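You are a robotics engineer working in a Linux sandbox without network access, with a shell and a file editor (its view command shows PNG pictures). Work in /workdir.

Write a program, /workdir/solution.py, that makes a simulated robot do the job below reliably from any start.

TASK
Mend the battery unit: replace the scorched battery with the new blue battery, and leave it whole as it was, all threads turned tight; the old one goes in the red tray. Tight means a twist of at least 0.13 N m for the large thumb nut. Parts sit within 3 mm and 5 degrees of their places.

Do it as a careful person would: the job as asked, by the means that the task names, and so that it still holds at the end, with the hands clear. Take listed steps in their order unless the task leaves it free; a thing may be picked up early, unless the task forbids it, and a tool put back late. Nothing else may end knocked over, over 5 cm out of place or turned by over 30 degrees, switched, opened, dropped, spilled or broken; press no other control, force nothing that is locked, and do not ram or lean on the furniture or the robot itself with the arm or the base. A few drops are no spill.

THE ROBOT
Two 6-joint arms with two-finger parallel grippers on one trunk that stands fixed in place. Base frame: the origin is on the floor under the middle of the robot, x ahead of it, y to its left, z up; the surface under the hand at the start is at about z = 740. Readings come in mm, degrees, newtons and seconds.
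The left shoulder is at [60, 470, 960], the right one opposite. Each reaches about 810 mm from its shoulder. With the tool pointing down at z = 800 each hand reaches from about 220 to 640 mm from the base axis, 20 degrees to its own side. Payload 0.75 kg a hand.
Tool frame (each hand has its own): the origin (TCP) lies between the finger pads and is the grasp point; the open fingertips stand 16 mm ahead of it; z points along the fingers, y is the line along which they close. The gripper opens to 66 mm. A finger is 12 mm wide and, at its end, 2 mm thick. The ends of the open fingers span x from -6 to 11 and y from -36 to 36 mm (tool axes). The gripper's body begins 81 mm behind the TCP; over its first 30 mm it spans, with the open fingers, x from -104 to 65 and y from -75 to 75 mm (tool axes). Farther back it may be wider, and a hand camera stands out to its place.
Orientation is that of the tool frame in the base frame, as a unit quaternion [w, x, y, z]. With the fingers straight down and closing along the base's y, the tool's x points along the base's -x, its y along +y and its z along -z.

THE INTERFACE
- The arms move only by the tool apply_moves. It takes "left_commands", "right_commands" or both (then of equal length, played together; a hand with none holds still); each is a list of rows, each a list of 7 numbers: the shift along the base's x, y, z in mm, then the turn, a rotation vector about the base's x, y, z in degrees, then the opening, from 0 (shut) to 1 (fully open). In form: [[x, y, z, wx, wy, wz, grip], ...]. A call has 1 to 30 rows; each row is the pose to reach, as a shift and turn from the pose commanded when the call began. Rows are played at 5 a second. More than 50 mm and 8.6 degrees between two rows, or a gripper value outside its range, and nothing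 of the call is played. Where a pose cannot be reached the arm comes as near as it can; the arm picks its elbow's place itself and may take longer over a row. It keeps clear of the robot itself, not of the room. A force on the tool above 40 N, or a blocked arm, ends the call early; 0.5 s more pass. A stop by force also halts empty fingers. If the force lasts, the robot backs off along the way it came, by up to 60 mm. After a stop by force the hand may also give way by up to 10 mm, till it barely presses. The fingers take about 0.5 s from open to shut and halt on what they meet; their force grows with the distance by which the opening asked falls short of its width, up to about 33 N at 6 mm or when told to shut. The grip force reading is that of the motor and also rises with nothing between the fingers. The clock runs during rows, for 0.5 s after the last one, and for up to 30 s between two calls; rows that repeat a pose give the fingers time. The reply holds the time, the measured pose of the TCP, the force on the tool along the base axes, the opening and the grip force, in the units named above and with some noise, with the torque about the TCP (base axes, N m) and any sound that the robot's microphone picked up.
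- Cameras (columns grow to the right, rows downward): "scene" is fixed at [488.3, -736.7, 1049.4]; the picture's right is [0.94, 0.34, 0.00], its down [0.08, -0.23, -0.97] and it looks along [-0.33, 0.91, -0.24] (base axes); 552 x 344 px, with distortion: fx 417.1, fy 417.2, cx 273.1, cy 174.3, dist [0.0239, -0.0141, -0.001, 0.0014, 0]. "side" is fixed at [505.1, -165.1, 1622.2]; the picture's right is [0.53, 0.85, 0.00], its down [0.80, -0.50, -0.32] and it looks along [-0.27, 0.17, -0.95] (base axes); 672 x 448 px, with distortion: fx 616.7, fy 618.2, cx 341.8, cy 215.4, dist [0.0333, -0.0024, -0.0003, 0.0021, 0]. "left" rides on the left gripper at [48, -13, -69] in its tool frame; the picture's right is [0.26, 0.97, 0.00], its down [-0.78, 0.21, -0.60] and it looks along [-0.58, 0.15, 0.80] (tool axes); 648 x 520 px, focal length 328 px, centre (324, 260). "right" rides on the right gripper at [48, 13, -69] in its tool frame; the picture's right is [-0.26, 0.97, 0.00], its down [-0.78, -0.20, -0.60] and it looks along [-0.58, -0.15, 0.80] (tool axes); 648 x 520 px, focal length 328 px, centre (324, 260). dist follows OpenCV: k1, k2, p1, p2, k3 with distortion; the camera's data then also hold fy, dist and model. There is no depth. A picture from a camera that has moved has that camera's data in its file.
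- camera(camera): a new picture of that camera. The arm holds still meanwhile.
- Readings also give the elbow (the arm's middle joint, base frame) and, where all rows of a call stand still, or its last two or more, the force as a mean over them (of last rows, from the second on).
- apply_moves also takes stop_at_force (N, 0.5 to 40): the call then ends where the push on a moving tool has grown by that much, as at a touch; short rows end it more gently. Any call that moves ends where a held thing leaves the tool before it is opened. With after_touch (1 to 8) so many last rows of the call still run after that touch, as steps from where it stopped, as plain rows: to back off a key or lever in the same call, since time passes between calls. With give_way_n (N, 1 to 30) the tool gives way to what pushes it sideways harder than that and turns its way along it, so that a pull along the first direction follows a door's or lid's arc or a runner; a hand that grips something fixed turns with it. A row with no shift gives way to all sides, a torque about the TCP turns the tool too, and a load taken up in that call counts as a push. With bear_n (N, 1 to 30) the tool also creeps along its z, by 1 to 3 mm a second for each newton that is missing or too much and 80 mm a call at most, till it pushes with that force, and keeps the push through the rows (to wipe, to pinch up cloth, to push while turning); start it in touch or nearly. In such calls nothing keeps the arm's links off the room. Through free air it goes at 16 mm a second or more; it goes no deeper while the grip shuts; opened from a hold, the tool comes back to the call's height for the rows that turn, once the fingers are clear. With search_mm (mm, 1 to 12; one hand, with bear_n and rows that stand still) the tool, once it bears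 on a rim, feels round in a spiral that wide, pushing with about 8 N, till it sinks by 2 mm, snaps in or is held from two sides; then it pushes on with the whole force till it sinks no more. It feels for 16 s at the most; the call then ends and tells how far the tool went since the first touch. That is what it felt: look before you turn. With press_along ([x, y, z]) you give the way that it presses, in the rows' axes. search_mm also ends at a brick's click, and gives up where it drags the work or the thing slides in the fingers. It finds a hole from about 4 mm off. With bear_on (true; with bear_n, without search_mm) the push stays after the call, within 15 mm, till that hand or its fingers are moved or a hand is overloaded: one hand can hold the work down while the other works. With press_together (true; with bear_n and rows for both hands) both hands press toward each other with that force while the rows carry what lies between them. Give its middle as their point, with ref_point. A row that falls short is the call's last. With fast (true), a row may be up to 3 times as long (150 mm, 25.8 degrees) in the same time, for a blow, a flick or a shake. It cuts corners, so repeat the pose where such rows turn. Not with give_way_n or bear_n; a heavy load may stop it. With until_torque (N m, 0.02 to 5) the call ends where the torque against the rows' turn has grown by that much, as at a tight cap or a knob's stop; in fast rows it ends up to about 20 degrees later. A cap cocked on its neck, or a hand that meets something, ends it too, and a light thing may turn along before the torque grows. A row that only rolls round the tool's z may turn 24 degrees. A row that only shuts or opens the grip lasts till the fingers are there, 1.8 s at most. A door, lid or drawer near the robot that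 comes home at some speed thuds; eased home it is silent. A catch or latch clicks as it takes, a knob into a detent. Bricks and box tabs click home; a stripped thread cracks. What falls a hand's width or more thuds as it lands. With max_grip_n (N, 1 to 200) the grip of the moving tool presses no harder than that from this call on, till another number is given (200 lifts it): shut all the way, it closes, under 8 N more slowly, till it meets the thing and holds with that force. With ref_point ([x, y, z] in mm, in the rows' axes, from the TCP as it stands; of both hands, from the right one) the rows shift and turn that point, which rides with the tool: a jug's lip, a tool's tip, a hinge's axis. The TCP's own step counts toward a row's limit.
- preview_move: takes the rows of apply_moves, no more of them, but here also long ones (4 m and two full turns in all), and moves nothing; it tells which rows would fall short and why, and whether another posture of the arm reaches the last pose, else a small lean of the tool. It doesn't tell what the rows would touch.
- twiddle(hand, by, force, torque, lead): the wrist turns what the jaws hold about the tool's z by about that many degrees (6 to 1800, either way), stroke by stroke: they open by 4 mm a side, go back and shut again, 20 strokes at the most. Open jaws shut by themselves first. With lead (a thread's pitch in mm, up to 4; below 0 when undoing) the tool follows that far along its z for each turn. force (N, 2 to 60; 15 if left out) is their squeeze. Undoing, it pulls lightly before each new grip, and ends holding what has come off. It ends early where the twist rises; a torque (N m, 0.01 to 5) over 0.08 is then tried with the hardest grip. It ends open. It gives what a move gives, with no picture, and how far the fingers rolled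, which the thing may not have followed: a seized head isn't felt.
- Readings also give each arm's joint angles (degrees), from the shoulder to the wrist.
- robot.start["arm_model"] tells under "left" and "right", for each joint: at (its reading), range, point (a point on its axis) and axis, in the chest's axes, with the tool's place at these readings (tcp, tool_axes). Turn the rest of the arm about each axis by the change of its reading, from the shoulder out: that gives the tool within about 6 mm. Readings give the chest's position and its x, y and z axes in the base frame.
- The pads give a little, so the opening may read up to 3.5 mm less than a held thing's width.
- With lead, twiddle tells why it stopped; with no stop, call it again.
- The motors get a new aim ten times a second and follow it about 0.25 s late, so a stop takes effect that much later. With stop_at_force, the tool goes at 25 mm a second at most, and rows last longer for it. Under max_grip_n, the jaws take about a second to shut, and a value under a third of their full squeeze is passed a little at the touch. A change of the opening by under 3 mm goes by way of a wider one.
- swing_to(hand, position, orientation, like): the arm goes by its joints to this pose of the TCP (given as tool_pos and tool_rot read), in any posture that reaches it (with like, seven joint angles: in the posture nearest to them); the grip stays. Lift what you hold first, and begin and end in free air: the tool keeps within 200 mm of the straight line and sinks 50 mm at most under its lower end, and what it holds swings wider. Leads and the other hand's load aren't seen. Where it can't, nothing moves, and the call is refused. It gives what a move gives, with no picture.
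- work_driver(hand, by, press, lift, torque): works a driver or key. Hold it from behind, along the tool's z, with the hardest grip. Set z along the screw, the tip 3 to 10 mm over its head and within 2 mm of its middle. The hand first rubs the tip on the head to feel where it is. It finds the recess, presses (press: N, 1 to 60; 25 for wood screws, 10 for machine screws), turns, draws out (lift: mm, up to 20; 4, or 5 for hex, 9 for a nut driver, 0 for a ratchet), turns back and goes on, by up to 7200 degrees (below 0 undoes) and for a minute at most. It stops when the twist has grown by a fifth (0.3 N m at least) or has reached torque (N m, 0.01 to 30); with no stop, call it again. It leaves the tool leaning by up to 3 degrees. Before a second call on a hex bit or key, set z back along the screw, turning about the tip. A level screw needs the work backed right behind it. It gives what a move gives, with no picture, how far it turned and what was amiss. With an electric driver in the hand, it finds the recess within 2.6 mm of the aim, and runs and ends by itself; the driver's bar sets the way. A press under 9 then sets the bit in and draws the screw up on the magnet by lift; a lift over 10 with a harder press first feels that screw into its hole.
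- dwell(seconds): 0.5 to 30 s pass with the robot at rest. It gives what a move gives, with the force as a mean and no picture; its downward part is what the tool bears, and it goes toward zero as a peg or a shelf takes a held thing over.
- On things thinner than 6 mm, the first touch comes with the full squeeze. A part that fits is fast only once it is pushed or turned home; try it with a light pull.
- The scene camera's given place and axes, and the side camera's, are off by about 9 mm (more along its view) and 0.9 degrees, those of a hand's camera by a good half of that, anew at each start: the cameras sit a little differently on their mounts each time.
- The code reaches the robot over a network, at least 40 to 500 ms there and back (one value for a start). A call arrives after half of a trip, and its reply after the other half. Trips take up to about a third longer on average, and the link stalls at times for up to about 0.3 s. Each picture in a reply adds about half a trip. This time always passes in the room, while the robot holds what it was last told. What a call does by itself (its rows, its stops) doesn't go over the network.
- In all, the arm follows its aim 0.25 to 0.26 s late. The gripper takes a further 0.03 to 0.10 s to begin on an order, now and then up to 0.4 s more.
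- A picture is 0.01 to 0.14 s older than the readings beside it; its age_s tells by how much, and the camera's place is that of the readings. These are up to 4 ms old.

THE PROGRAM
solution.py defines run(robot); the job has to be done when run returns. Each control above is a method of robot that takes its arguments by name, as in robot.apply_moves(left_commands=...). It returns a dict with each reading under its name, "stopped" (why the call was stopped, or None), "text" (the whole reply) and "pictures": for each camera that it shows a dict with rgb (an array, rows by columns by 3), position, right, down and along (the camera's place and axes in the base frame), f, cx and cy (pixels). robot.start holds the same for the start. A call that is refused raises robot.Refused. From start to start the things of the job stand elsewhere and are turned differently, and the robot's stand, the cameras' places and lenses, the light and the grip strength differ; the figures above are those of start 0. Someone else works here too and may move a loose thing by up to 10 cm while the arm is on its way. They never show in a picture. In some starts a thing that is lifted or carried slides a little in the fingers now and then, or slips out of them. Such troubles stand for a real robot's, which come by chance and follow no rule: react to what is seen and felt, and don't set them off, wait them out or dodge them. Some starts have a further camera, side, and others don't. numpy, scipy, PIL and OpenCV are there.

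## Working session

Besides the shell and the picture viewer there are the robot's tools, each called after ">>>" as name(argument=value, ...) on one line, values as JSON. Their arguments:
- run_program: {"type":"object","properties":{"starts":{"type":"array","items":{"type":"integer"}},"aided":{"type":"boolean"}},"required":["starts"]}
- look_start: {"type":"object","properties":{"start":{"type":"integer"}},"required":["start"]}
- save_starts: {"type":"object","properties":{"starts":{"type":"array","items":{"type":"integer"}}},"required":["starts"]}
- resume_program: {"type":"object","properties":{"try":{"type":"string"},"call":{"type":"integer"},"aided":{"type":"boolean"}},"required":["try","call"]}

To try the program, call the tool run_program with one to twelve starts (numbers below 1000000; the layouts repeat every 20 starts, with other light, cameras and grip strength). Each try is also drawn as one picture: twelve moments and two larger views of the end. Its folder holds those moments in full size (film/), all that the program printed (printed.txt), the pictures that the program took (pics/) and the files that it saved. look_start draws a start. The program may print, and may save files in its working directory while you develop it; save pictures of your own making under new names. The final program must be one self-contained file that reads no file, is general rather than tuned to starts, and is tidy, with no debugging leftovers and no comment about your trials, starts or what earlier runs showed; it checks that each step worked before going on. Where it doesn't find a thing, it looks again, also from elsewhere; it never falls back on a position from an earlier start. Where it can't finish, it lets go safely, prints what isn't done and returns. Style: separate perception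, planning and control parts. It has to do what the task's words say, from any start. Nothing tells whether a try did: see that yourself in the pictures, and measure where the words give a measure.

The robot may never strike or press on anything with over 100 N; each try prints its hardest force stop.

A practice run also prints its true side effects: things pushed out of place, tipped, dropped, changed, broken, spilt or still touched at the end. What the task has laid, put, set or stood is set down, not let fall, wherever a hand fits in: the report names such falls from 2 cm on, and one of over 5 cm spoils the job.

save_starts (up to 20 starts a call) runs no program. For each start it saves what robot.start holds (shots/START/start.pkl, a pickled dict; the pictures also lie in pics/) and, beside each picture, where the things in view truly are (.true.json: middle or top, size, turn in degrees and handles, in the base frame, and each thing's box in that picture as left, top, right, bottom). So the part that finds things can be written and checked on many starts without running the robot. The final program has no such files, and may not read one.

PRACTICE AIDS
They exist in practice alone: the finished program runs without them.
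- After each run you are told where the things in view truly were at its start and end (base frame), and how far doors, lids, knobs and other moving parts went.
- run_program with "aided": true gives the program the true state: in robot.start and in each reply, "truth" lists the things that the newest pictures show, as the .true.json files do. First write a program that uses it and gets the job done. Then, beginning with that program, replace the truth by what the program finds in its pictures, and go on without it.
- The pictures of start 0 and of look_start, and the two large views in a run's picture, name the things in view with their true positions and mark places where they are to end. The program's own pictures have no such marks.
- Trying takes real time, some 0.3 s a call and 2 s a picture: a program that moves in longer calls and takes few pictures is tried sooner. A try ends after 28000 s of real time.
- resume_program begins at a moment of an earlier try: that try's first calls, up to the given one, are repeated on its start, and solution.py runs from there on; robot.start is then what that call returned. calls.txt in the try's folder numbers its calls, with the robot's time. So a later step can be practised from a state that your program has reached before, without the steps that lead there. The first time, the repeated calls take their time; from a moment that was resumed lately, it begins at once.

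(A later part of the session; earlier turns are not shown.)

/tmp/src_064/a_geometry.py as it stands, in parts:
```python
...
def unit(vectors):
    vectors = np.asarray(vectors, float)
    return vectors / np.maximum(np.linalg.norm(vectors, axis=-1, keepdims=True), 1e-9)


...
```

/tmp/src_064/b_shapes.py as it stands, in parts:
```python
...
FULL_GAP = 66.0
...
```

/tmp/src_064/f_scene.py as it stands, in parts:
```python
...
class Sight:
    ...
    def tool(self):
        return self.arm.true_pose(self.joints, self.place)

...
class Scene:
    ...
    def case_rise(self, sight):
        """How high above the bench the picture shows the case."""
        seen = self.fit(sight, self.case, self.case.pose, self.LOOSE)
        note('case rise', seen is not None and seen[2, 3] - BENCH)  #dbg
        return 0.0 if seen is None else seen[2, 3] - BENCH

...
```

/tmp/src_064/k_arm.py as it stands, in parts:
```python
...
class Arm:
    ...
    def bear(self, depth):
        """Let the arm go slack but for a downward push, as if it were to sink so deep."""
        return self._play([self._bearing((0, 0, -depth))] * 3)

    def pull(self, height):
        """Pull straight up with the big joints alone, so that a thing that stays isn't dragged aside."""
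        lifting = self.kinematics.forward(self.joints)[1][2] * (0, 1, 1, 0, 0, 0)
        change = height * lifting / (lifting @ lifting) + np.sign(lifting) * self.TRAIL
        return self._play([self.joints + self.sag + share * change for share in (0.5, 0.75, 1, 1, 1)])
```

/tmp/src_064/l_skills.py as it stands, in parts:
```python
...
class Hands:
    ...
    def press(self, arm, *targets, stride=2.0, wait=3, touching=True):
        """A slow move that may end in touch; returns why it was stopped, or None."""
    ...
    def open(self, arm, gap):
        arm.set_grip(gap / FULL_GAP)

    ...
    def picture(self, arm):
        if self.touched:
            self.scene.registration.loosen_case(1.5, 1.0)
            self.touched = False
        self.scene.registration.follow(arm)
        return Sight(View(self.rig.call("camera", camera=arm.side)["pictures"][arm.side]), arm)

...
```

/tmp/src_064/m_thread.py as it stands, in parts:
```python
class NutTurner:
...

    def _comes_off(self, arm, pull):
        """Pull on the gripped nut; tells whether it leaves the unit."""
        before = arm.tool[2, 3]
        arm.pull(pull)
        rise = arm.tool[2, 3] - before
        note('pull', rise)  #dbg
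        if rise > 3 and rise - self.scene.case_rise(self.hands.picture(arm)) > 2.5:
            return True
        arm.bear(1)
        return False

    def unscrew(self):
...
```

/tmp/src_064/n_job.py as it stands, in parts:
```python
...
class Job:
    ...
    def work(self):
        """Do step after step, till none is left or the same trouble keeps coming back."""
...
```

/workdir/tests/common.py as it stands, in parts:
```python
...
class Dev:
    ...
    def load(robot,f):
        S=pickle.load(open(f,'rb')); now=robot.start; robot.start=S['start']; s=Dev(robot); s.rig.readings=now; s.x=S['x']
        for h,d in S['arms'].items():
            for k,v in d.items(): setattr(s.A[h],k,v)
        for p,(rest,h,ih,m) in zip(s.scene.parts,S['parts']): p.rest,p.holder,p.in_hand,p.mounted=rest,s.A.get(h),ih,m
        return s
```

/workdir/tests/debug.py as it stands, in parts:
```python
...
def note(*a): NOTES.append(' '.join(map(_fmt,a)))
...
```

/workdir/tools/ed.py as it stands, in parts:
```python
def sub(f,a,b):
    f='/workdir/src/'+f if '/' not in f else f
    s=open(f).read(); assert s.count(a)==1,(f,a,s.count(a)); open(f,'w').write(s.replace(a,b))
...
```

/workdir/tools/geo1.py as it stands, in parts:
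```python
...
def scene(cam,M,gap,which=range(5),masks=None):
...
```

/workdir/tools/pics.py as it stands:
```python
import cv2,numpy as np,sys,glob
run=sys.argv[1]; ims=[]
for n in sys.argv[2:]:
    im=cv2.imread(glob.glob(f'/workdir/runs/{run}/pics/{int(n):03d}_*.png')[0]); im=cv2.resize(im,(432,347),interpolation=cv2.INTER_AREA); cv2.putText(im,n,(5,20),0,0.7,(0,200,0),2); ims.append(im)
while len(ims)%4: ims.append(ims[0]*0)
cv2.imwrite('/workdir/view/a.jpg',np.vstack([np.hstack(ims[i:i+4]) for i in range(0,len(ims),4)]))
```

```bash
cd /workdir; cat tests/debug.py tools/dev.py tools/rec.py; sed -n 40,205p src/e_models.py; cat src/b_shapes.py | head -5; sed -n 1,60p src/a_geometry.py
```

```text
import pickle,builtins
NOTES=[]
def _fmt(a):
    if isinstance(a,(float,np.floating)): return '%.2f'%a
    if isinstance(a,tuple): return '('+' '.join(map(_fmt,a))+')'
    return str(a)
def note(*a): NOTES.append(' '.join(map(_fmt,a)))
def print(*a): note('!!',*a); builtins.print(*a)
_PK=('lying','rest','known','mounted','perched','in_hand','made_out'); _AK=('mount','error','sag','lead','aim','grip')
def snapshot(job):
    r=job.hands.rig.robot; h=job.hands
    S=dict(start={k:v for k,v in getattr(job,'first',r.start).items() if k!='pictures'},arms=[{k:getattr(a,k) for k in _AK} for a in job.arms],
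        parts=[({k:getattr(p,k) for k in _PK},p.holder and p.holder.side) for p in job.scene.parts],bare=h.bench.bare,clutter=h.bench.clutter,
        resting=[a.side for a in h.resting],calibrated=[a.side for a in h.calibrated],surveyed=h.surveyed,cov=job.scene.registration.covariance)
    pickle.dump(S,open('snap_%d.pkl'%(len(r.log)-1),'wb'))
def restore(robot,f):
    S=pickle.load(open(f,'rb')); now=robot.start; robot.start=S['start']; job=Job(robot); job.first=S['start']; h=job.hands; h.rig.readings=now
    A={a.side:a for a in job.arms}
    for a,d in zip(job.arms,S['arms']): a.__dict__.update(d)
    for p,(d,s) in zip(job.scene.parts,S['parts']): p.__dict__.update(d); p.holder=A.get(s)
    h.bench.bare,h.bench.clutter,h.surveyed=S['bare'],S['clutter'],S['surveyed']; h.resting={A[s] for s in S['resting']}; h.calibrated={A[s] for s in S['calibrated']}
    h.bench.front=h.bench.grid[np.argmax(h.bench.bare.mean(1)>0.3*h.bench.bare.mean(1).max()),0,0]
    job.scene.registration.covariance=S['cov']; job.scene.registration.looked_from={a:a.tool for a in job.arms}
    return job

def _attempt(job,name,step):
    for k in range(6):
        try:
            if k: job.free_hands(); job.find_parts()
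            note('==',name,k,'call',len(job.hands.rig.robot.log)-1); step(); return True
        except job.troubles as t: print(name,t)
    return False
Job.attempt=_attempt; Job.find_again=Job.find_parts
import sys,glob,json,pickle,os
sys.path.insert(0,'/workdir/tools')
import numpy as np, cv2
np.set_printoptions(precision=2,suppress=True,linewidth=220)
from mont import mont
def load_src(g):
    for f in sorted(glob.glob('/workdir/src/*.py')): exec(compile(open(f).read(),f,'exec'),g)
def load_run(run):
    """list of (call number, camera name, picture dict, latest readings, truth)"""
    L=pickle.load(open(run+'/log.pkl','rb'))
    F=[f for f in sorted(glob.glob(run+'/pics/*.png'),key=lambda f:int(os.path.basename(f).split('_')[0])) if not os.path.basename(f).startswith('000_')]
    out=[];last=L[0][2];k=len(F)-sum(len(r.get('pictures') or {}) for n,kw,r in L[1:])
    for i,(n,kw,r) in enumerate(L):
        if 'left_tool_pos' in r: last=r
        if i and r.get('pictures'):
            for c,p in r['pictures'].items():
                p=dict(p); assert F[k].endswith(c+'.png'),(F[k],c); p['rgb']=cv2.imread(F[k])[...,::-1]; p['file']=F[k]; k+=1
                out.append((i,c,p,last,r.get('truth')))
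    return L,out
class FakeRobot:
    class Refused(Exception): pass
    def __init__(s,start): s.start=start; s.log=[0]
def replay(g,run):
    """job, and sights of all pictures of a run (arm error zero, mounts from the last snapshot)"""
    L,P=load_run(run); F=sorted(glob.glob(run+'/snap_*.pkl'),key=lambda f:int(f.split('_')[-1][:-4]))
    job=g['Job'](FakeRobot(pickle.load(open(F[0],'rb'))['start'] if F else L[0][2])); A={a.side:a for a in job.arms}
    if F:
        for a,d in zip(job.arms,pickle.load(open(F[-1],'rb'))['arms']): a.mount=d['mount']
    S={}
    for i,c,p,last,t in P:
        job.hands.rig.readings=last; S[i]=g['Sight'](g['View'](p),A[c]); S[i].file=p['file']; S[i].truth=t
    return job,S,L
def overlay(g,job,sight,parts,im=None):
    im=cv2.imread(sight.file) if im is None else im
    for part in parts:
        o=job.scene._outline(sight,job.scene._placed(part,part.pose))
        for x,y in sight.view.project(g['carry'](g['inverse'](sight.camera),o.points)):
            if 0<=x<2000 and 0<=y<2000: cv2.circle(im,(int(x*16),int(y*16)),12,(0,255,0),-1,cv2.LINE_AA,4)
    return im
import pickle
class Rec:
    """Development wrapper: records every call and reply."""
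    def __init__(s, robot):
        s._r=robot; s.start=robot.start; s.Refused=robot.Refused; s.log=[('start',{},robot.start)]
    def __getattr__(s, name):
        f=getattr(s._r,name)
        def call(**k):
            r=f(**k); s.log.append((name,k,r)); return r
        return call
    def save(s):
        import copy
        out=[]
        for n,k,r in s.log:
            r=dict(r)
            if r.get('pictures'): r['pictures']={c:{a:b for a,b in p.items() if a!='rgb'} for c,p in r['pictures'].items()}
            out.append((n,k,r))
        pickle.dump(out,open('log.pkl','wb'))
    parts = [box_outline(eye - middle, CASE_HALF, CASE_ROUNDING, "dark", foot_trust=0.0).placed(pose(middle))]
    for side in (-1, 1):
        parts.append(rectangle_outline(np.array([0, side * POCKET_Y, DECK]), POCKET_HALF, "dark", 0.3))
    return Outline.joined(parts)


def battery_outline(eye, tone):
    parts = [box_outline(eye, BATTERY_HALF, BATTERY_ROUNDING, tone, foot_trust=0.3)]
    if eye[2] > BATTERY_HALF[2]:
        parts.append(rectangle_outline(np.array([0, 0, BATTERY_HALF[2]]), LABEL_HALF, "light"))
    return Outline.joined(parts)


def bar_outline(eye):
    parts = [box_outline(eye, BAR_HALF, 0.0, "yellow", foot_trust=0.7)]
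    top = BAR_HALF[2] * np.sign(eye[2])
    for y, radius in ((-PIN_Y, BAR_END_HOLE), (0, BAR_HOLE), (PIN_Y, BAR_END_HOLE)):
        parts.append(ring_outline(np.array([0, y, top]), radius, -np.array(TONES["yellow"]), count=10))
    return Outline.joined(parts)


def tray_outline(eye):
    return box_outline(eye, TRAY_HALF, 1.0, "red", foot_trust=0.3)


def nut_outline(eye):
    """The face of the nut's head."""
    top = np.array([0, 0, NUT_HALF_HEIGHT])
    return Outline.joined([ring_outline(top, NUT_RIM, "metal", count=48), ring_outline(top, NUT_HOLE, "metal")])


def nut_marks(eye):
    """What tells how the nut lies: its contour, its flutes, its dark hole, and the collar's near edge,
    which counts against it where the plain face should be.  Each kind of mark shares a weight."""
    way, end = unit(eye), np.sign(eye[2])
    head = Solid.disc(NUT_RIM - 1.2, COLLAR_TOP + 1.2, NUT_HALF_HEIGHT)
    collar = Solid.disc(COLLAR_RADIUS - 1.2, -NUT_HALF_HEIGHT, COLLAR_TOP)
    contour = [in_sight(cylinder_outline(eye, NUT_RIM, COLLAR_TOP, NUT_HALF_HEIGHT, "metal"), eye, [collar])]
    marks = []
    if way[2] > -0.8:
        below = cylinder_outline(eye, COLLAR_RADIUS, -NUT_HALF_HEIGHT, COLLAR_TOP, "metal")
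        contour.append(in_sight(below, eye, [head]))
    if abs(way[2]) < 0.8:
        side = Outline.joined(ring_outline((0, 0, z), NUT_RIM, "metal", count=36) for z in (0, 2, 4))
        side = side[side.out @ way > 0.35]
        marks.append((Outline(side.points, (0, 0, 1), side.along, "metal"), 0.7 * ramp(abs(way[2]), 0.9, 0.3)))
    if abs(way[2]) > 0.3:
        edge = Outline.joined(ring_outline((0, 0, end * z), COLLAR_RADIUS, "metal", count=36) for z in (6, 4.7))
        weight = 0.4 * ramp(abs(way[2]), 0.2, 0.8)
        marks += [(ring_outline((0, 0, end * NUT_HALF_HEIGHT), NUT_HOLE - 0.2, "dark"), weight),
                  (edge[edge.out @ unit(way * (1, 1, 0)) > 0.5], -end * weight)]
    return Outline.joined(mark.placed(np.eye(4), weight / max(len(mark), 1))
                          for mark, weight in [(Outline.joined(contour), 1.0)] + marks)


def calibrate_mount(view, mount, gap):
    """The camera's place on the hand, from the outline of the open fingers."""
    outline = finger_outline(gap)
    seen = outline.placed(inverse(mount))
    normals = image_normals(view, seen)[1]
    across, deep = np.arange(-10, 10.1, 1.0), np.arange(-18, 18.1, 1.5)
    shifts = np.stack(np.meshgrid(across, across, deep), -1).reshape(-1, 3)
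    pixels = view.project(seen.points - shifts[:, None])
    image = cv2.GaussianBlur(np.log(view.rgb.max(2) + 0.1), (0, 0), 1.5)
    contrast = view.sample(pixels + 3 * normals, image) - view.sample(pixels - 3 * normals, image)
    best = shifts[(np.clip(contrast, 0, 0.8) * view.contains(pixels)).mean(1).argmax()]
    mount = mount @ pose(best)
    fit = align(view, mount, outline.placed, mount, np.diag(np.square([4, 4, 6, 0.35, 0.35, 0.35])), (6, 4, 3, 2))
    return mount @ inverse(nudged(np.eye(4), fit.step)), fit


# Seen from above, a part is a set of bands: each has, or lacks, a colour between two distances
# from the part's contour (below 0 is inside).  What it stands in the way with is a set of blocks.
Band = namedtuple("Band", "colour sign inner outer")
Block = namedtuple("Block", "centre half top")


UPRIGHT, ON_SIDE, UPSIDE_DOWN = 0, 90, 180    # how far a part has rolled over


class Part:
    """A thing of the job.  Its frame has z upward; one that has toppled lies rolled about its hinge
    in that frame.  While a hand holds it, its pose follows that hand."""

    def __init__(self, name, size, outline, solid, bands, blocks=None, rounding=0.0, hinge=(0, 1, 0), ways=()):
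        self.name, self.bands, self.rounding = name, bands, rounding
        self._size, self._outline, self._solid, self._blocks = np.array(size, float), outline, solid, blocks
        self.hinge, self.ways = np.array(hinge, float), [(UPRIGHT, 0), *ways]    # each way to lie has a yaw
        self.lying = UPRIGHT
        self.rest = None         # where it was seen last
        self.known = False       # it is believed to be there still
        self.mounted = False     # it is a part of the unit
        self.perched = False     # it lies on other parts, at a height and slant that must be seen
        self.holder, self.in_hand = None, None
        self.made_out = False    # the last picture showed how it sits in the fingers

    @property
    def body(self):
        return pose(rotation=turn(self.lying * self.hinge))

    @property
    def half(self):
        return np.abs(self.body[:3, :3]) @ self._size

    @property
    def solid(self):
        return self._solid.placed(self.body)

    @property
    def blocks(self):
        return self._blocks or [Block((0, 0), self.half[:2], self.half[2])]

    def outline(self, eye):
        return self._outline(carry(inverse(self.body), eye)).placed(self.body)

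    @property
    def pose(self):
        return self.rest if self.holder is None else self.holder.tool @ self.in_hand

    def put(self, p, mounted=False, perched=False):
        self.rest, self.known, self.mounted, self.perched, self.holder = p, True, mounted, perched, None

    def attach(self, arm):
        self.in_hand = inverse(arm.tool) @ self.pose
        self.in_hand[1, 3] = 0.0
        self.holder, self.mounted, self.perched = arm, False, False

    def lose(self):
        self.rest, self.known, self.mounted, self.holder = self.pose, False, False, None


def case_part():
    body = Solid.box(CASE_HALF).placed(pose((0, 0, DECK - CASE_HALF[2])))
    blocks = [Block((0, 0), CASE_HALF[:2], DECK), Block((0, 0), np.full(2, STUD_RADIUS), STUD_TOP)]
    blocks += [Block((0, y), np.full(2, PIN_RADIUS), PIN_TOP) for y in (-PIN_Y, PIN_Y)]
    return Part("case", CASE_HALF, case_outline, body, [Band("dark", 1, -99, -3), Band("dark", -1, 10, 18)], blocks)


def battery_part(name, colour):
    ball = unit([(x, y, z) for x in (-1, 0, 1) for y in (-1, 0, 1) for z in (-1, 0, 1) if x or y or z])
    solid = Solid(ball, np.abs(ball) @ (BATTERY_HALF - BATTERY_ROUNDING) + BATTERY_ROUNDING)
    bands = [Band(colour, 1, -7, -1), Band("labelled" if colour == "blue" else colour, 1, -99, -9),
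             Band(colour, -1, 7, 14)]
    return Part(name, BATTERY_HALF, lambda eye: battery_outline(eye, colour), solid, bands, rounding=BATTERY_ROUNDING,
                hinge=(1, 0, 0), ways=[(UPSIDE_DOWN, 0), (ON_SIDE, 0), (ON_SIDE, 180)])


def bar_part():
    return Part("clamp bar", BAR_HALF, bar_outline, Solid.box(BAR_HALF),
                [Band("yellow", 1, -99, -1), Band("yellow", -1, 5, 12)], ways=[(ON_SIDE, 0)])


def nut_part():
    bands = [Band("edge", 1, -1.5, 1), Band("edge", 1, -10, -8), Band("edge", -1, 6, 10)]
    return Part("thumb nut", (NUT_RADIUS, NUT_RADIUS, NUT_HALF_HEIGHT), nut_outline,
                Solid.disc(NUT_RADIUS, -NUT_HALF_HEIGHT, NUT_HALF_HEIGHT), bands, rounding=NUT_RADIUS)


def tray_part():
    (x, y, z), wall = TRAY_HALF, TRAY_WALL / 2
    floor = Solid.box((x, y, wall)).placed(pose((0, 0, wall - z)))
    blocks = [Block((0, 0), TRAY_HALF[:2], TRAY_WALL - z)]
    for sign in (-1, 1):
        blocks += [Block((sign * (x - wall), 0), np.array([wall, y]), z),
                   Block((0, sign * (y - wall)), np.array([x, wall]), z)]
    return Part("red tray", TRAY_HALF, tray_outline, floor, [Band("red", 1, -99, -3), Band("red", -1, 10, 20)], blocks)


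# ======================================================================================
# What the parts and the hands measure
# ======================================================================================
"""Mend the battery unit: take off the thumb nut and the clamp bar, swap the scorched battery
for the new one, then put the bar back and turn the nut tight.

Lengths are in mm and angles in degrees; a pose is a 4 x 4 matrix.  The arms are soft and their
readings are some degrees off, so every grasp and every fit is aimed with the hand's own camera.
"""
from collections import Counter, namedtuple
from functools import cached_property

import cv2
import numpy as np
from scipy.spatial import ConvexHull
from scipy.spatial.transform import Rotation


# ======================================================================================
# Geometry
# ======================================================================================

def turn(vector):
    """Rotation matrix of a rotation vector."""
    return cv2.Rodrigues(np.radians(np.array(vector, float)))[0]


def turn_vector(matrix):
    return Rotation.from_matrix(matrix[:3, :3]).as_rotvec(degrees=True)


def pose(position=(0, 0, 0), rotation=np.eye(3)):
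    result = np.eye(4)
    result[:3, :3], result[:3, 3] = rotation, position
    return result


def level_pose(x, y, z, yaw=0.0):
    return pose((x, y, z), turn((0, 0, yaw)))


def hand_pose(position, yaw=0.0):
    """The tool pointing straight down; at yaw 0 it closes along y with its camera toward -x."""
    return pose(position, turn((0, 0, yaw)) @ np.diag([-1.0, 1.0, -1.0]))


def inverse(p):
    return np.linalg.inv(p)


def carry(p, points):
    """Points of the frame p, in the frame that p is given in."""
    return np.asarray(points, float) @ p[:3, :3].T + p[:3, 3]


def nudged(p, step):
    """The pose after a shift and a turn (six numbers) along its own axes."""
    return p @ pose(step[:3], turn(step[3:]))


def offset(start, end):
    """The step that takes start to end by nudged()."""
    between = inverse(start) @ end
```

```bash
cd /workdir; cat src/h_plan.py
```

```text
# ======================================================================================
# Planning: which hand takes a part how, and where it sets it down
# ======================================================================================

Grip = namedtuple("Grip", "width opening poses")    # poses: of the tool, in the part's frame
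Goals = namedtuple("Goals", "poses costs exact")    # poses that a part may end in; exact ones need a square grasp
Move = namedtuple("Move", "cost arm grasp goal")


def turned(p, yaws):
    return np.array([p @ level_pose(0, 0, 0, yaw) for yaw in yaws])


def platform_clearance(tools):
    """How far these tool poses are from those that the robot refuses for the sake of its platform."""
    x, _, z = (tools[:, :3, 3] + tools[:, :3, :3] @ HAND_MIDDLE).T
    narrow = (tools[:, 0, 0] < 0) & (np.abs(tools[:, 0, 1]) < 0.15)
    return x - np.where(narrow, np.interp(z, *KEEP_OFF_NARROW), np.interp(z, *KEEP_OFF))


class Planner:
    """Costs are in mm of detour that would be worth making to avoid something."""

    RELAY, STRETCHED, BLOCKED = 250.0, 500.0, 2000.0
    CLEARANCE = 9.0
    MOST_ROLL = 163.0
    TIPPING = 30.0    # a part on its side that is set down so slanted falls upright

    def __init__(self, scene, arms):
        self.scene, self.bench, self.arms = scene, scene.bench, arms
        self.misses = []    # tool poses at which a grasp has failed

    def grip(self, part):
        """A battery is taken near one end, where the finger passes the stud.  The nut is taken a little
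        farther in than the TCP, which lies near the pads' edge."""
        if part is self.scene.nut:
            yaws = range(0, 360, 180 if part.lying == ON_SIDE else 45)
            height = 13 if part.lying == UPRIGHT else 12
            return Grip(22.4, 44.0, [hand_pose((0, 0, height), yaw) @ pose((-1.6, 0, 0)) for yaw in yaws])
        if part is self.scene.bar:
            width = 2 * part.half[0] - 0.6
            return Grip(width, width + 14.6, [hand_pose((0, 0, 12.5), yaw) @ pose((-3, 0, 0)) for yaw in (-90, 90)])
        width = 2 * part.half[1] - 0.7
        height, opening = (TIP_Z, width + 9.7) if part.mounted else (13.0, width + 12.7)
        return Grip(width, opening, [hand_pose((0, 0, height), yaw) @ pose((-19, 0, 0)) for yaw in (0, 180)])

    def _leaning_grasps(self, part):
        """The grasps, with the hand leaning to either side about the fingers' pads."""
        pad = pose((np.mean(TIP_X), 0, TIP_Z - 4))
        return [(grasp @ nudged(pad, (0, 0, 0, 0, lean, 0)) @ inverse(pad), abs(lean))
                for grasp in self.grip(part).poses for lean in (-32, -16, 16, 32)]

    def _fingertips(self, part, back=0.0):
        return np.array([finger_corner(side, self.grip(part).opening, back, near, True)
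                         for near in (0, 1) for side in (-1, 1)])

    def _cost(self, arm, part, tools):
        """How ill each of these tool poses suits the arm when it works on the part."""
        def placed(points):
            return np.einsum("nij,pj->npi", tools[:, :3, :3], points) + tools[:, None, :3, 3]

        def strikes(points, margin, depth):
            return (BENCH + self.scene.tops(points, margin, skip=part) > points[..., 2] + depth).any(1)

        spare, roll, off_platform = arm.spare_reach(tools), np.abs(arm.roll_at(tools)), platform_clearance(tools)
        tilt = np.degrees(np.arccos(np.clip(-tools[:, 2, 2], -1, 1)))
        corners = placed(HAND_CORNERS)
        knuckles = placed(np.concatenate([knuckle_corners(side, self.grip(part).opening) for side in (-1, 1)]))
        blocked = (strikes(placed(self._fingertips(part)), 2.0, 5.0) | strikes(knuckles, 5.0, -2.0)
                   | (spare < 2) | arm.shoulder_spent(tools))
        grazing = strikes(placed(self._fingertips(part, 16)), 0.0, 0.0)
        low_over_clutter = (self.bench.cluttered(corners) * np.maximum(BENCH + 140 - corners[..., 2], 0)).sum(1)
        at_bulk = ((self.bench.headroom(knuckles) < 5) & (knuckles[..., 2] < BENCH + 140)).any(1)
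        cost = (2 * np.maximum(50 - spare, 0) + self.STRETCHED * (spare < 20) + 0.5 * np.maximum(roll - 120, 0)
                + 2 * tilt + self.BLOCKED * blocked + 60 * grazing + low_over_clutter / 2
                + self.STRETCHED * (ramp(off_platform, 16, 0) + at_bulk))
        if tilt.max() > 10:
            cost += self.BLOCKED / 2 * strikes(np.concatenate([corners, knuckles], 1), 30.0, -12.0)
        for miss in self.misses:
            near = np.linalg.norm(tools[:, :3, 3] - miss[:3, 3], axis=1) < 12
            cost += self.BLOCKED / 2 * (near & (np.abs(tools - miss)[:, :3, :3].max((1, 2)) < 0.4))
        return np.where((spare < -15) | (roll > self.MOST_ROLL) | (tilt > 38) | (off_platform < 3), np.inf, cost)

    def seat(self, part):
        poses = turned(self.scene.seat(part), range(0, 360, 90 if part is self.scene.nut else 180))
        return Goals(poses, np.zeros(len(poses)), True)

    def tray(self):
        """In the middle of the tray, and lengthwise if the arm can."""
        yaws = np.arange(0, 360, 15)
        middle = self.scene.tray.pose @ pose((0, 0, TRAY_WALL - TRAY_HALF[2] + self.scene.old.half[2]))
        return Goals(turned(middle, yaws), 0.5 * np.abs(wrap(yaws, 180)), False)

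    def _footprints(self, part, poses):
        """Points under the part, and under the fingers that open beside it, for each pose."""
        body = plan_grid((0, 0), part.half, part.half[:2].min() - 0.01, 0.0).reshape(-1, 3)
        ends = part.half * [(x, y, 0) for x in (-1, 1) for y in (-1, 1)]
        tips = [carry(grasp, self._fingertips(part)) for grasp in self.grip(part).poses[:4]]
        points = np.concatenate([body, ends] + tips)
        return np.einsum("nij,pj->npi", poses[:, :3, :3], points) + poses[:, None, :3, 3]

    def room(self, part, poses):
        return self.bench.room(self._footprints(part, poses), skip=part).min(1)

    @staticmethod
    def _slanted(part, rotation):
        """The step from lying flat on the bench to standing on one edge with this slant."""
        return pose((0, 0, np.abs(rotation[2]) @ part.half - part.half[2]), rotation)

    def _shared(self, points, spare):
        """Whether both hands reach each point with so much to spare."""
        tools = np.tile(hand_pose((0, 0, 0)), (*points.shape[:-1], 1, 1))
        tools[..., :3, 3] = points
        return np.all([arm.spare_reach(tools) > spare for arm in self.arms], 0)

    def _crowding(self, places):
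        """How much worse off the long bar is for a parking place, with the nut at each of these places."""
        bar = self.scene.bar
        goals, losses = self.parking(bar, self.seat(bar)), np.full(len(places), self.BLOCKED / 2)
        for k in np.argsort(goals.costs)[:400]:
            clear = outside(goals.poses[k], places, bar.half) > NUT_RADIUS + 20
            losses[clear] = np.minimum(losses[clear], goals.costs[k] - goals.costs.min())
        return losses - losses.min(initial=self.BLOCKED / 2)

    def parking(self, part, onward, well_away=False):
        """Free places on the bench from which some hand can take the part on to its goals.  Those well away
        from what both hands reach will do even if the part must be handed back from there."""
        scene = self.scene
        places = plan_grid(scene.case.pose[:2, 3], (220, 340), 10.0, BENCH + part.half[2]).reshape(-1, 3)
        places = places[self.bench.room(places, skip=part) > part.half[:2].min() + 8]
        yaws = yaw_of(part.pose) + np.arange(0, 360, 90 if part is scene.nut else 30)
        poses = np.tile(turned(np.eye(4), yaws), (len(places), 1, 1))
        poses[:, :3, 3] = np.repeat(places, len(yaws), 0)
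        room = self.room(part, poses)
        poses, room = poses[room > 8], room[room > 8]
        costs = 0.4 * np.linalg.norm(poses[:, :2, 3] - scene.case.pose[:2, 3], axis=1) + 4 * np.maximum(26 - room, 0)
        costs += 6 * np.maximum(90 - self.bench.headroom(poses[:, :3, 3]), 0)
        if well_away:
            costs[self._shared(self._footprints(part, poses), -60).any(1)] = np.inf
        elif part in (scene.nut, scene.bar):    # leave free what both hands reach
            costs += 500 * self._shared(self._footprints(part, poses), 20).mean(1)
        if part is scene.nut:    # it rolls if it is let fall
            costs += 1.5 * np.maximum(self.bench.front + 90 - poses[:, 0, 3], 0)
            if scene.bar.mounted and not scene.new.mounted:
                costs += self._crowding(poses[:, :3, 3])
        at_most = self.STRETCHED + self.RELAY if well_away else np.inf
        costs += np.min([self._cost(arm, part, poses @ grasp)
                         + min((self._cost(arm, part, onward.poses @ grasp) + onward.costs).min(), at_most)
                         for arm in self.arms for grasp in self.grip(part).poses[::len(self.grip(part).poses) // 2]], 0)
        level = poses
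        if part.lying == ON_SIDE:
            poses = level @ self._slanted(part, turn(-self.TIPPING * part.hinge))
        if part.holder and tilt_of(part.in_hand) > 12:    # at worst it is set down as it hangs
            hanging = hand_pose((0, 0, 0)) @ part.in_hand
            hanging = turn((0, 0, -yaw_of(hanging))) @ hanging[:3, :3]
            poses = np.concatenate([poses, level @ self._slanted(part, hanging)])
            costs = np.r_[costs, costs + self.STRETCHED]
        return Goals(poses[np.isfinite(costs)], costs[np.isfinite(costs)], False)

    def _grasps(self, part, square):
        """The ways to take the part, with their costs, the best first."""
        def rated(grasps):
            return [(self._cost(arm, part, (part.pose @ grasp)[None])[0] + lean, arm, grasp)
                    for arm in self.arms for grasp, lean in grasps]

        if part.holder:
            return [(0.0, part.holder, inverse(part.in_hand))]
        ways = rated([(grasp, 0) for grasp in self.grip(part).poses])
        if not square and not part.mounted and (part.perched or part.lying != UPRIGHT
                                                or min(cost for cost, _, _ in ways) > self.RELAY / 2):
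            ways += rated(self._leaning_grasps(part))
        return sorted(ways, key=lambda way: way[0])

    def hemmed_in(self, part):
        """Whether the fingers find no room beside the part, or the hand none above it."""
        return not part.mounted and self._grasps(part, False)[0][0] >= self.BLOCKED

    def choose(self, part, goals):
        """The best way to bring the part to one of the goals; its cost is infinite if there is none."""
        best = Move(np.inf, None, None, None)
        for first, arm, grasp in self._grasps(part, goals.exact)[:24]:
            if len(goals.poses) and first + goals.costs.min() < best.cost:
                tools = goals.poses @ grasp
                rolling = np.abs(arm.roll_at(tools) - arm.roll_at(part.pose @ grasp))
                costs = first + goals.costs + self._cost(arm, part, tools) + 0.15 * rolling
                if costs.min() < best.cost:
                    best = Move(costs.min(), arm, grasp, goals.poses[costs.argmin()])
        return best

    def next_move(self, part, goals):
        """The first move toward the goals, and whether it only hands the part on by way of the bench."""
        if goals.exact and (part.perched or part.lying != UPRIGHT):
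            return self.choose(part, self.parking(part, goals)), True
        direct = self.choose(part, goals)
        if direct.cost > self.RELAY:
            relay = self.choose(part, self.parking(part, goals))
            if relay.cost + self.RELAY < direct.cost:
                return relay, True
        return direct, False

    def in_the_way(self, part, goals):
        """The loose part, if any, that lies where this one could be handed on toward its goals."""
        scene = self.scene
        others = [other for other in (scene.nut, scene.bar, scene.new) if other is not part and not other.mounted]
        for other in others:
            other.known = False
        relay = self.choose(part, self.parking(part, goals))
        for other in others:
            other.known = True
        if others and relay.cost < self.BLOCKED:
            return min(others, key=lambda other: outside(other.pose, relay.goal[:3, 3], other.half))
        return None

    def drag(self, part):
        """The move by which the shut fingertips slide a part toward where it is easier to take."""
        shifts = 40 * ring_outline(np.zeros(3), 1.0, "dark").points
        goals = np.array([pose(shift) @ part.pose for shift in shifts])
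        body = carry(part.pose, plan_grid((0, 0), 0.8 * part.half, 4.0, 0.0)).reshape(-1, 3)
        foot = part.pose[2, 3] - part.half[2] - BENCH
        hindered = sum((self.scene.tops(body + share * shifts[:, None], 0.0, skip=part) > foot + 5).sum(1)
                       for share in (0.25, 0.5, 1.0))
        room = self.bench.room(body + shifts[:, None], skip=part).mean(1)
        taking = np.min([self._cost(arm, part, goals @ grasp)
                         for arm in self.arms for grasp in self.grip(part).poses], 0)
        goal = goals[np.argmin(hindered - room + 0.02 * np.minimum(taking, 2 * self.BLOCKED))]
        top = part.pose[:3, 3] + (0, 0, part.half[2] + TIP_Z)
        arm, tool = self._best_tool(part, lambda yaw: hand_pose(top, yaw) @ pose((-np.mean(TIP_X), 0, 0)))
        return Move(self._cost(arm, part, tool[None])[0], arm, inverse(part.pose) @ tool, goal)

    def _best_tool(self, part, tool_at):
        """The arm, and the turn of the hand, that suit best."""
        tools = np.array([tool_at(yaw) for yaw in range(0, 360, 45)])
        costs = np.array([np.minimum(self._cost(arm, part, tools), 4 * self.BLOCKED)
                          + 0.2 * np.abs(arm.roll_at(tools)) - 0.1 * arm.spare_reach(tools) for arm in self.arms])
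        a, k = np.unravel_index(costs.argmin(), costs.shape)
        return self.arms[a], tools[k]

    def in_reach(self, place):
        return any(arm.spare_reach(hand_pose(place)) > -40 for arm in self.arms)

    def close_view(self, part, place):
        """The arm and the tool's pose from which the camera sees a place closely and aslant."""
        height = max(self.scene.tops(place, 75.0, skip=part) + 32, self.scene.tops(place, 5.0, skip=part) + 62)
        return self._best_tool(part, lambda yaw: hand_pose((*place[:2], BENCH + height), yaw) @ pose((20, 0, 0)))

    def lookouts(self, arm, place):
        """Poses from which the camera sees the bench all round a place."""
        return [arm.within_reach(hand_pose((place[0] + ahead, place[1], BENCH + 160))) for ahead in (-25, 45, -95)]

    def meeting(self, giver, taker, part):
        """For passing a part that is upside down: the giver's tool pose, level and toward the other arm,
        and the grasp on the part's true top that keeps the taker's fingers farthest from the giver's."""
        side = np.sign(giver.kinematics.shoulder[1])
        place = (self.scene.case.pose[0, 3] - 30, 0.0, BENCH + 170)
        tool = pose(place, turn((-90 * side, 0, 0))) @ hand_pose((0, 0, 0))
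        lying, part.lying = part.lying, UPRIGHT
        grasps, part.lying = self.grip(part).poses, lying
        tips = np.array([(np.mean(TIP_X), y, TIP_Z) for y in (-part.half[1], part.half[1])])

        def worth(grasp):
            between = part.in_hand @ part.body @ grasp
            apart = np.linalg.norm(carry(between, tips)[:, None] - tips, axis=2).min()
            return min(apart, 12.0) - 0.05 * abs(taker.posture(tool @ between)[5])

        return tool, max(grasps, key=worth)

    def route(self, part, goal):
        """Tool poses that carry the held part to above the goal, no higher than need be.  The part is
        turned at the start, as far as the wrist allows there."""
        start, radius = part.pose, length(part.half[:2])
        places = np.linspace(start[:2, 3], goal[:2, 3], int(length(goal[:2, 3] - start[:2, 3]) / 22) + 2)
        tops = np.maximum(self.scene.tops(places, radius + 22, skip=part), 2 * TRAY_HALF[2])
        tops = np.where(self.bench.cluttered(places) > 0.2, np.maximum(tops, STUD_TOP), tops)
        if abs(wrap(yaw_of(goal) - yaw_of(start))) > 30:
            tops[0] = max(tops[0], STUD_TOP)
        heights = BENCH + tops + self.CLEARANCE + max(np.abs(p[2, :3]) @ part.half for p in (start, goal))
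        grasp = inverse(part.in_hand)
        poses = np.array([pose((*place, z), goal[:3, :3]) for place, z in zip(places, heights)])
        rolls = part.holder.roll_at(poses @ grasp)
        rolls = rolls[-1] + wrap(rolls - rolls[-1])
        excesses = rolls - np.clip(rolls, -self.MOST_ROLL, self.MOST_ROLL)
        poses = [raised(start, heights[0] - start[2, 3])] + [moved(p, np.r_[np.zeros(5), -excess])
                                                             for p, excess in zip(poses, excesses)]
        return [p @ grasp for p in poses]

    def viewpoints(self, arm, wide):
        """High places on the arm's own side; from each the camera sees a strip across the bench."""
        side = np.sign(arm.kinematics.shoulder[1])
        places = ((260, 340), (380, 340), (500, 300)) if wide else ((230, 140), (330, 140), (430, 140))
        return [arm.within_reach(hand_pose((x, side * y, BENCH + 350)), 30) for x, y in places]

    def resting_place(self, arm):
        return hand_pose((300.0, 330.0 * np.sign(arm.kinematics.shoulder[1]), BENCH + 260))
```

```bash
cd /workdir/tools; python3 - <<'E'
from ed import *
sub('m_thread.py','''    def _comes_off(self, arm, pull):
        """Pull on the gripped nut; tells whether it leaves the unit."""
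        before = arm.tool[2, 3]
        arm.pull(pull)
        rise = arm.tool[2, 3] - before
        note('pull', rise)  #dbg
        if rise > 3 and rise - self.scene.case_rise(self.hands.picture(arm)) > 2.5:
            return True
        arm.bear(1)
        return False
''','''    def _has_left(self, arm, start):
        """Whether the hand has risen from this pose, and the unit hasn't come up with it."""
        rise = arm.tool[2, 3] - start[2, 3]
        note('pull', rise)  #dbg
        return rise > 3 and rise - self.scene.case_rise(self.hands.picture(arm)) > 2.5

    def _comes_off(self, arm, pull):
        """Pull on the gripped nut; tells whether it leaves the unit.  A stiff joint may give way late, so
        that is asked again once the arm is slack.  A nut that stays is put back as it was."""
        start = arm.tool
        arm.pull(pull)
        if self._has_left(arm, start):
            return True
        arm.bear(1)
        if self._has_left(arm, start):
            return True
        if arm.tool[2, 3] > start[2, 3] + 1.5:
            self.hands.press(arm, start)
        return False
''')
E
cd ..; grep -n "THREAD\|STUD\|NUT_\|COLLAR\|PIN_\|DECK\|BENCH" src/b_shapes.py
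cat > tests/fresh.py <<'E'
def run(robot):
    now=robot.start; robot.start=pickle.load(open('/workdir/runs/065_start116/log.pkl','rb'))[0][2]
    first=robot.start; job=Job(robot); job.first=first; job.hands.rig.readings=now
    for a in job.arms: a.aim=a.joints+a.sag; a.grip=a.gap/FULL_GAP
    job.scene.registration.looked_from={a:a.tool for a in job.arms}
    job.MOST_STEPS=4
    job.work()
E
python3 tools/build.py tests/fresh.py
```

```text
7:BENCH = 740.0
12:DECK = 23.6
16:STUD_TOP, STUD_RADIUS = 50.0, 3.0
17:PIN_Y, PIN_TOP, PIN_RADIUS = 66.0, 41.0, 2.0
25:NUT_RADIUS, NUT_RIM, NUT_HALF_HEIGHT, NUT_HOLE = 12.0, 11.7, 6.0, 3.0
26:COLLAR_RADIUS, COLLAR_TOP = 6.2, -2.0    # under the nut's fluted head
27:THREAD_PITCH, THREAD_LENGTH = 0.8, 5.0
```

>>> resume_program(try="064_start116", call=83, aided=true)

```text
start 116: the program ran to its end; ended at 451 s after 121 calls; force stops 0; side effects: none; picture: runs/070_start116/film.png
truly, at the start (base frame, mm): blue battery middle [315.0, 44.0, 763.0], turned -90.0 degrees; blue battery middle [253.0, 198.0, 749.0], turned -156.0 degrees; yellow clamp bar middle [315.0, 10.0, 778.0], turned -90.0 degrees; large thumb nut middle [315.0, 10.0, 789.0], turned -90.0 degrees; scorched battery middle [315.0, -24.0, 763.0], turned -90.0 degrees; red tray top [287.0, -163.0, 744.0], turned -74.0 degrees; small screw middle [499.0, 179.0, 756.0], turned 70.0 degrees; small screw middle [511.0, 222.0, 756.0], turned -24.0 degrees; steel parts dish middle [520.0, 200.0, 761.0], turned -90.0 degrees; small screw middle [531.0, 190.0, 756.0], turned 23.0 degrees; insulating tape middle [445.0, 90.0, 749.0], turned -90.0 degrees; tester's TEST key middle [474.0, 357.0, 764.0], slid to -0.0 (shut 0.0, open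 2.0); red tray middle [287.0, -163.0, 753.0], turned -74.0 degrees; cell tester's contact clip middle [465.0, 383.0, 770.0], turned to -0.0 degrees (shut 0.0, open 100.0); battery unit case middle [315.0, 10.0, 765.0], turned -90.0 degrees; cell tester middle [495.0, 380.0, 754.0], turned -96.0 degrees
truly, at the end (base frame, mm): blue battery middle [315.0, 45.0, 763.0], turned -90.0 degrees; blue battery middle [314.0, -22.0, 763.0], turned 90.0 degrees; yellow clamp bar middle [354.0, 193.0, 745.0], turned -90.0 degrees; large thumb nut middle [355.0, 192.0, 756.0], turned 34.0 degrees; scorched battery middle [288.0, -161.0, 753.0], turned -88.0 degrees; red tray top [287.0, -163.0, 744.0], turned -74.0 degrees; battery unit case middle [315.0, 11.0, 765.0], turned -90.0 degrees; red tray middle [287.0, -163.0, 753.0], turned -74.0 degrees; insulating tape middle [445.0, 90.0, 749.0], turned -90.0 degrees; parts bin middle [540.0, -50.0, 802.0], turned -90.0 degrees; red plug middle [351.0, -360.0, 746.0], turned -90.0 degrees; red lead middle [265.0, -410.0, 743.0]; red plug middle [351.0, -460.0, 746.0], turned -90.0 degrees; pencil middle [535.0, -195.0, 744.0], turned 8.0 degrees; used adapter board middle [595.0, -35.0, 748.0], turned -104.0 degrees; white plug middle [351.0, -512.0, 746.0], turned -90.0 degrees
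truly, parts that move: tester's TEST key slides from 0 (shut) to 2 (open) mm: -0 at the start, -0 to -0 on the way, -0 at the end; cell tester's contact clip turns from 0 (shut) to 100 (open) degrees: -0 at the start, -0 to -0 on the way, -0 at the end
Trying to take off the thumb nut: the thumb nut isn't on the stud.
```

```bash
cd /workdir; grep -v "    fit" runs/070_start116/notes.txt | cut -c1-230 | head -70
```

```text
mount left 0.94 [-1.99  0.6   5.21  0.02  0.06 -0.41]
   candidate case [280.9  -2.7 740. ] 0.00
   candidate case [312.81   8.54 740.  ] -0.00
mount right 0.99 [ 0.69  1.6   8.46 -0.26 -0.02 -0.47]
   candidate case [316.53  10.72 740.  ] 0.44
   candidate red tray [ 289.41 -162.22  753.  ] 20.00
   candidate new battery [253.01 198.18 749.5 ] 110.00
== take off the thumb nut call 19 t 204.30
look left case call 23
look left case call 26
rise None
!! Trying to take off the thumb nut: the thumb nut isn't on the stud.
call 26
lookout left thumb nut call 29
lookout left thumb nut call 31
lookout left thumb nut call 33
inspect left thumb nut [462.29 149.87 746.  ] call 35
    nut 0 0.23 [464.67 152.09 746.  ] 0.00 [0.]
    nut 90 0.08 [472.83 119.1  751.7 ] 0.00 [0.]
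   identify thumb nut []
inspect left thumb nut [316.05  11.31 789.  ] call 37
    nut 0 0.36 [318.89   3.84 793.38] 25.00 [24. 33. 43. 50.]
    nut 90 -0.03 [289.88   6.8  785.82] 40.00 [24. 33. 43.]
    nut 0 0.02 [335.92  56.92 789.  ] 0.00 [24. 33. 43.]
   identify thumb nut []
inspect left thumb nut [328.54  63.62 789.1 ] call 39
    nut 0 -0.08 [338.33  48.17 783.38] 25.00 [24. 33. 43.]
    nut 0 0.10 [289.1   75.33 783.38] 25.00 [24. 33. 43.]
    nut 0 0.16 [314.24  10.31 796.  ] 0.00 [24. 33. 43. 50.]
   identify thumb nut []
inspect left thumb nut [343.54  14.87 769.6 ] call 41
    nut 0 0.20 [340.77  19.91 779.  ] 0.00 [24. 33. 43.]
    nut 0 0.21 [340.77  19.91 779.  ] 0.00 [24. 33. 43.]
    nut 0 0.28 [291.44  17.5  783.38] 25.00 [24. 33. 43. 50.]
   identify thumb nut []
lookout right thumb nut call 45
lookout right thumb nut call 47
lookout right thumb nut call 49
inspect right thumb nut [ 452.29 -310.13  746.  ] call 51
    nut 180 0.52 [ 463.84 -312.24  746.  ] 0.00 [0.]
    nut 0 0.60 [ 463.84 -312.24  746.  ] 0.00 [0.]
   identify thumb nut [(0, np.float64(0.6), [464.0, -312.0, 746.0]), (180, np.float64(0.52), [464.0, -312.0, 746.0])]
== take off the clamp bar call 51 t 301.90
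look left case call 55
look left case call 57
at clamp bar [ 0.13  0.14 -0.07  0.31  0.06 -0.09]
case rise 0.06
look left clamp bar call 63
in hand [ 1.56 -0.05 10.31] [-0.28  1.04] 27.20
park clamp bar [ 40. 180.   5.] 0.36 80.32
look left clamp bar call 65
down clamp bar 0.75 0.70
look left clamp bar call 71
== lay the scorched battery in the tray call 71 t 342.80
fetch scorched battery 0 right False 16 roll 118.00 tilt 0.00
look right case call 76
look right case call 78
at scorched battery [-0.17  0.17  0.76 -0.14 -0.12  0.15]
look right scorched battery call 84
in hand [19.04 -0.03 17.02] [0.12 0.34] 36.00
look right red tray call 86
down scorched battery 0.16 0.08
look right scorched battery call 92
== put in the new battery call 92 t 388.30
fetch new battery 0 left False 189 roll -10.00 tilt 0.00
look left new battery call 97
look left new battery call 99
at new battery [ 0.72  0.5  -0.16  0.13  0.03 -0.03]
look left new battery call 104
in hand [18.9   0.11 12.86] [ 0.19 -0.89] 36.00
```

```bash
cd /workdir; cat tools/map.py; ls runs/070_start116 | tr '\n' ' '; ls runs/070_start116/pics | grep png | head -30 | tr '\n' ' '; grep -h "identify thumb nut \[(" runs/0[4-6]*/notes.txt | sed 's/.*\[(\([0-9]*\), np.float64(\([0-9.]*\)).*/\1 \2/' | sort -k2 -n | awk '{printf "%s:%s ",$1,$2}'
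```

```text
"""map.py run snap: the bench map with the reach of both arms"""
from dev import *
g={}; load_src(g); exec(open('/workdir/tests/debug.py').read(),g)
globals().update({k:v for k,v in g.items() if not k.startswith('__')})
Arm.tool=property(lambda s:hand_pose((300,300,1000)))
run='../runs/'+sys.argv[1]; L=pickle.load(open(run+'/log.pkl','rb')); job=restore(FakeRobot(L[0][2]),run+'/snap_%s.pkl'%sys.argv[2])
b=job.scene.bench; G=b.grid
room=b.room(G.reshape(-1,3),skip=job.scene.new).reshape(G.shape[:2])
tools=np.tile(hand_pose((0,0,0)),(*G.shape[:2],1,1)); tools[...,:3,3]=G; tools[...,2,3]=BENCH+22
im=np.zeros((*G.shape[:2],3),np.uint8); im[room>0]=110; im[room>8]=170; im[room>26]=220; im[b.clutter]=(0,0,120)
im=cv2.resize(im,None,fx=4,fy=4,interpolation=0)
for a,c in zip(job.arms,((255,0,0),(0,160,0))):
    for lim in (2,20):
        m=cv2.resize(((a.spare_reach(tools)>lim)&~a.shoulder_spent(tools)).astype(np.uint8),None,fx=4,fy=4,interpolation=0)
        cv2.drawContours(im,cv2.findContours(m,cv2.RETR_LIST,cv2.CHAIN_APPROX_NONE)[0],-1,c,1)
for p in job.scene.parts+[job.scene.case]:
    pts=carry(p.pose,p.half*[(1,1,0),(1,-1,0),(-1,-1,0),(-1,1,0)])[:,:2]-G[0,0,:2]
    cv2.polylines(im,[np.int32(pts[:,::-1])],True,(0,200,255),1); print(p.name,p.pose[:3,3].round(),round(yaw_of(p.pose)))
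print(G[0,0],G[-1,-1],[a.error.round(1) for a in job.arms])
cv2.imwrite('../view/a.jpg',im[::-1,::-1])
calls.txt film film.png log.pkl notes.txt pics printed.txt snap_19.pkl snap_26.pkl snap_51.pkl snap_71.pkl snap_92.pkl solution.py 119_left.png 121_left.png 123_left.png 128_right.png 130_right.png 132_right.png 137_left.png 141_left.png 145_left.png 147_left.png 149_left.png 152_left.png 154_left.png 157_left.png 159_left.png 164_right.png 166_right.png 168_right.png 171_right.png 175_left.png 177_left.png 182_left.png 184_left.png 186_left.png 193_left.png 199_right.png 201_right.png 207_right.png 210_right.png 216_right.png 0:0.59 0:0.62 90:0.62 0:0.63 0:0.66 90:0.66 0:0.68 90:0.68 0:0.69 0:0.7 0:0.71 0:0.71 0:0.72 0:0.72 0:0.73 0:0.73 0:0.73 0:0.73 0:0.74 0:0.74 0:0.75 0:0.75 0:0.76 0:0.76 0:0.77 90:0.77 0:0.78 0:0.78 0:0.78 0:0.78 0:0.78 0:0.78 0:0.8 0:0.8 0:0.81 0:0.81 0:0.81 0:0.82 0:0.82 0:0.82 0:0.82 0:0.82 0:0.82 0:0.82 0:0.83 0:0.83 0:0.83 0:0.84 0:0.85 0:0.85 0:0.86 0:0.86 0:0.86 0:0.86 0:0.86 0:0.86 0:0.87 0:0.87 0:0.87 0:0.87 0:0.87 0:0.87 0:0.87 0:0.87 0:0.87 0:0.87 0:0.88 0:0.88 0:0.89 0:0.89 0:0.89 0:0.89 0:0.89 0:0.89 0:0.89 0:0.89 0:0.9 0:0.9 0:0.9 0:0.9 0:0.9 0:0.91 0:0.91 0:0.91 0:0.91 0:0.91 0:0.92 0:0.92 0:0.92 0:0.93 0:0.93 0:0.93 0:0.93 90:0.93 0:0.94 0:0.94 0:0.94 0:0.94 0:0.94 0:0.94 0:0.95 0:0.95 0:0.95 0:0.95 0:0.95 0:0.95 0:0.95 0:0.95 90:0.95 0:0.96 0:0.96 0:0.96 0:0.96 0:0.96 0:0.96 0:0.96 0:0.96 0:0.96 0:0.96 0:0.96 0:0.97 0:0.97 0:0.97 0:0.97 0:0.98 0:0.98 0:0.98 0:0.98 0:0.98 0:0.98 0:0.98 0:0.98 0:0.98 0:0.98 0:0.98 0:0.98 0:0.99 0:0.99 0:0.99 0:0.99 0:1.0 0:1.0 0:1.0 0:1.0 0:1.0 0:1.0 0:1.0 0:1.0 0:1.01 0:1.01 0:1.01 0:1.01 0:1.01 0:1.01 0:1.01 0:1.02 0:1.02 0:1.02 0:1.02 0:1.02 0:1.02 0:1.02 0:1.02 0:1.03 0:1.03 0:1.03 0:1.03 0:1.03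 0:1.03 0:1.03 0:1.03 0:1.03 0:1.04 0:1.04 0:1.04 0:1.04 0:1.04 0:1.05 0:1.05 0:1.05 0:1.06 0:1.06 0:1.06 0:1.07 0:1.07 0:1.07 0:1.08 0:1.08 0:1.08 0:1.08 0:1.09 0:1.1 0:1.1 0:1.1 0:1.1 0:1.11 0:1.11 0:1.11 0:1.11 0:1.11 0:1.12 0:1.12 0:1.12 0:1.12 0:1.14 0:1.14 0:1.14 0:1.14 0:1.14 0:1.14 0:1.14 0:1.15 0:1.15 0:1.15 0:1.15 0:1.16 0:1.16 0:1.16 0:1.17 0:1.17 0:1.17 0:1.19 0:1.19 0:1.2 0:1.2 0:1.2 0:1.2 0:1.2 0:1.22 0:1.22 0:1.23 0:1.23 180:1.23 0:1.24 180:1.24 0:1.25 0:1.25 0:1.25 0:1.27 0:1.27 0:1.27 0:1.28 0:1.28 0:1.29 0:1.29 0:1.29 0:1.3 0:1.3 0:1.31 0:1.31 0:1.32 0:1.32 0:1.32 0:1.34 0:1.34 0:1.35 0:1.36 0:1.36 0:1.37 0:1.37 0:1.37 0:1.38 0:1.39 0:1.39 0:1.39 180:1.39 0:1.4 0:1.41 0:1.41 0:1.44 0:1.45 0:1.46 0:1.46 0:1.46 0:1.48 0:1.49 0:1.5 0:1.5 0:1.5 0:1.53 0:1.53 
```

```bash
cd /workdir/tools; python3 map.py 070_start116 51; cp ../view/a.jpg ../view/b.jpg; cd ..; python3 tools/pics.py 070_start116 130 132 147 154 164 166 168 171
```

```text
case [317.  12. 740.] 0
red tray [ 290. -163.  753.] 16
good battery [316.  46. 764.] 0
scorched battery [317. -22. 764.] 0
new battery [253. 198. 750.] 114
clamp bar [317.  12. 778.] 0
thumb nut [ 464. -312.  746.] 0
case [317.  12. 740.] 0
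[ 140. -520.  740.] [700. 520. 740.] [array([ 1.3,  0.1, -0.3, -4.4,  0.3,  2.4,  0.4, -0.8,  0.5, -0. , -0.1, -0.3,  0.2,  0.1, -0.1]), array([ 0.1, -0.2, -0. ,  0.4, -2. ,  0.4, -3. , -2.2, -0.2, -0. ,  0. , -0. , -0. ,  0. ,  0. ])]
```

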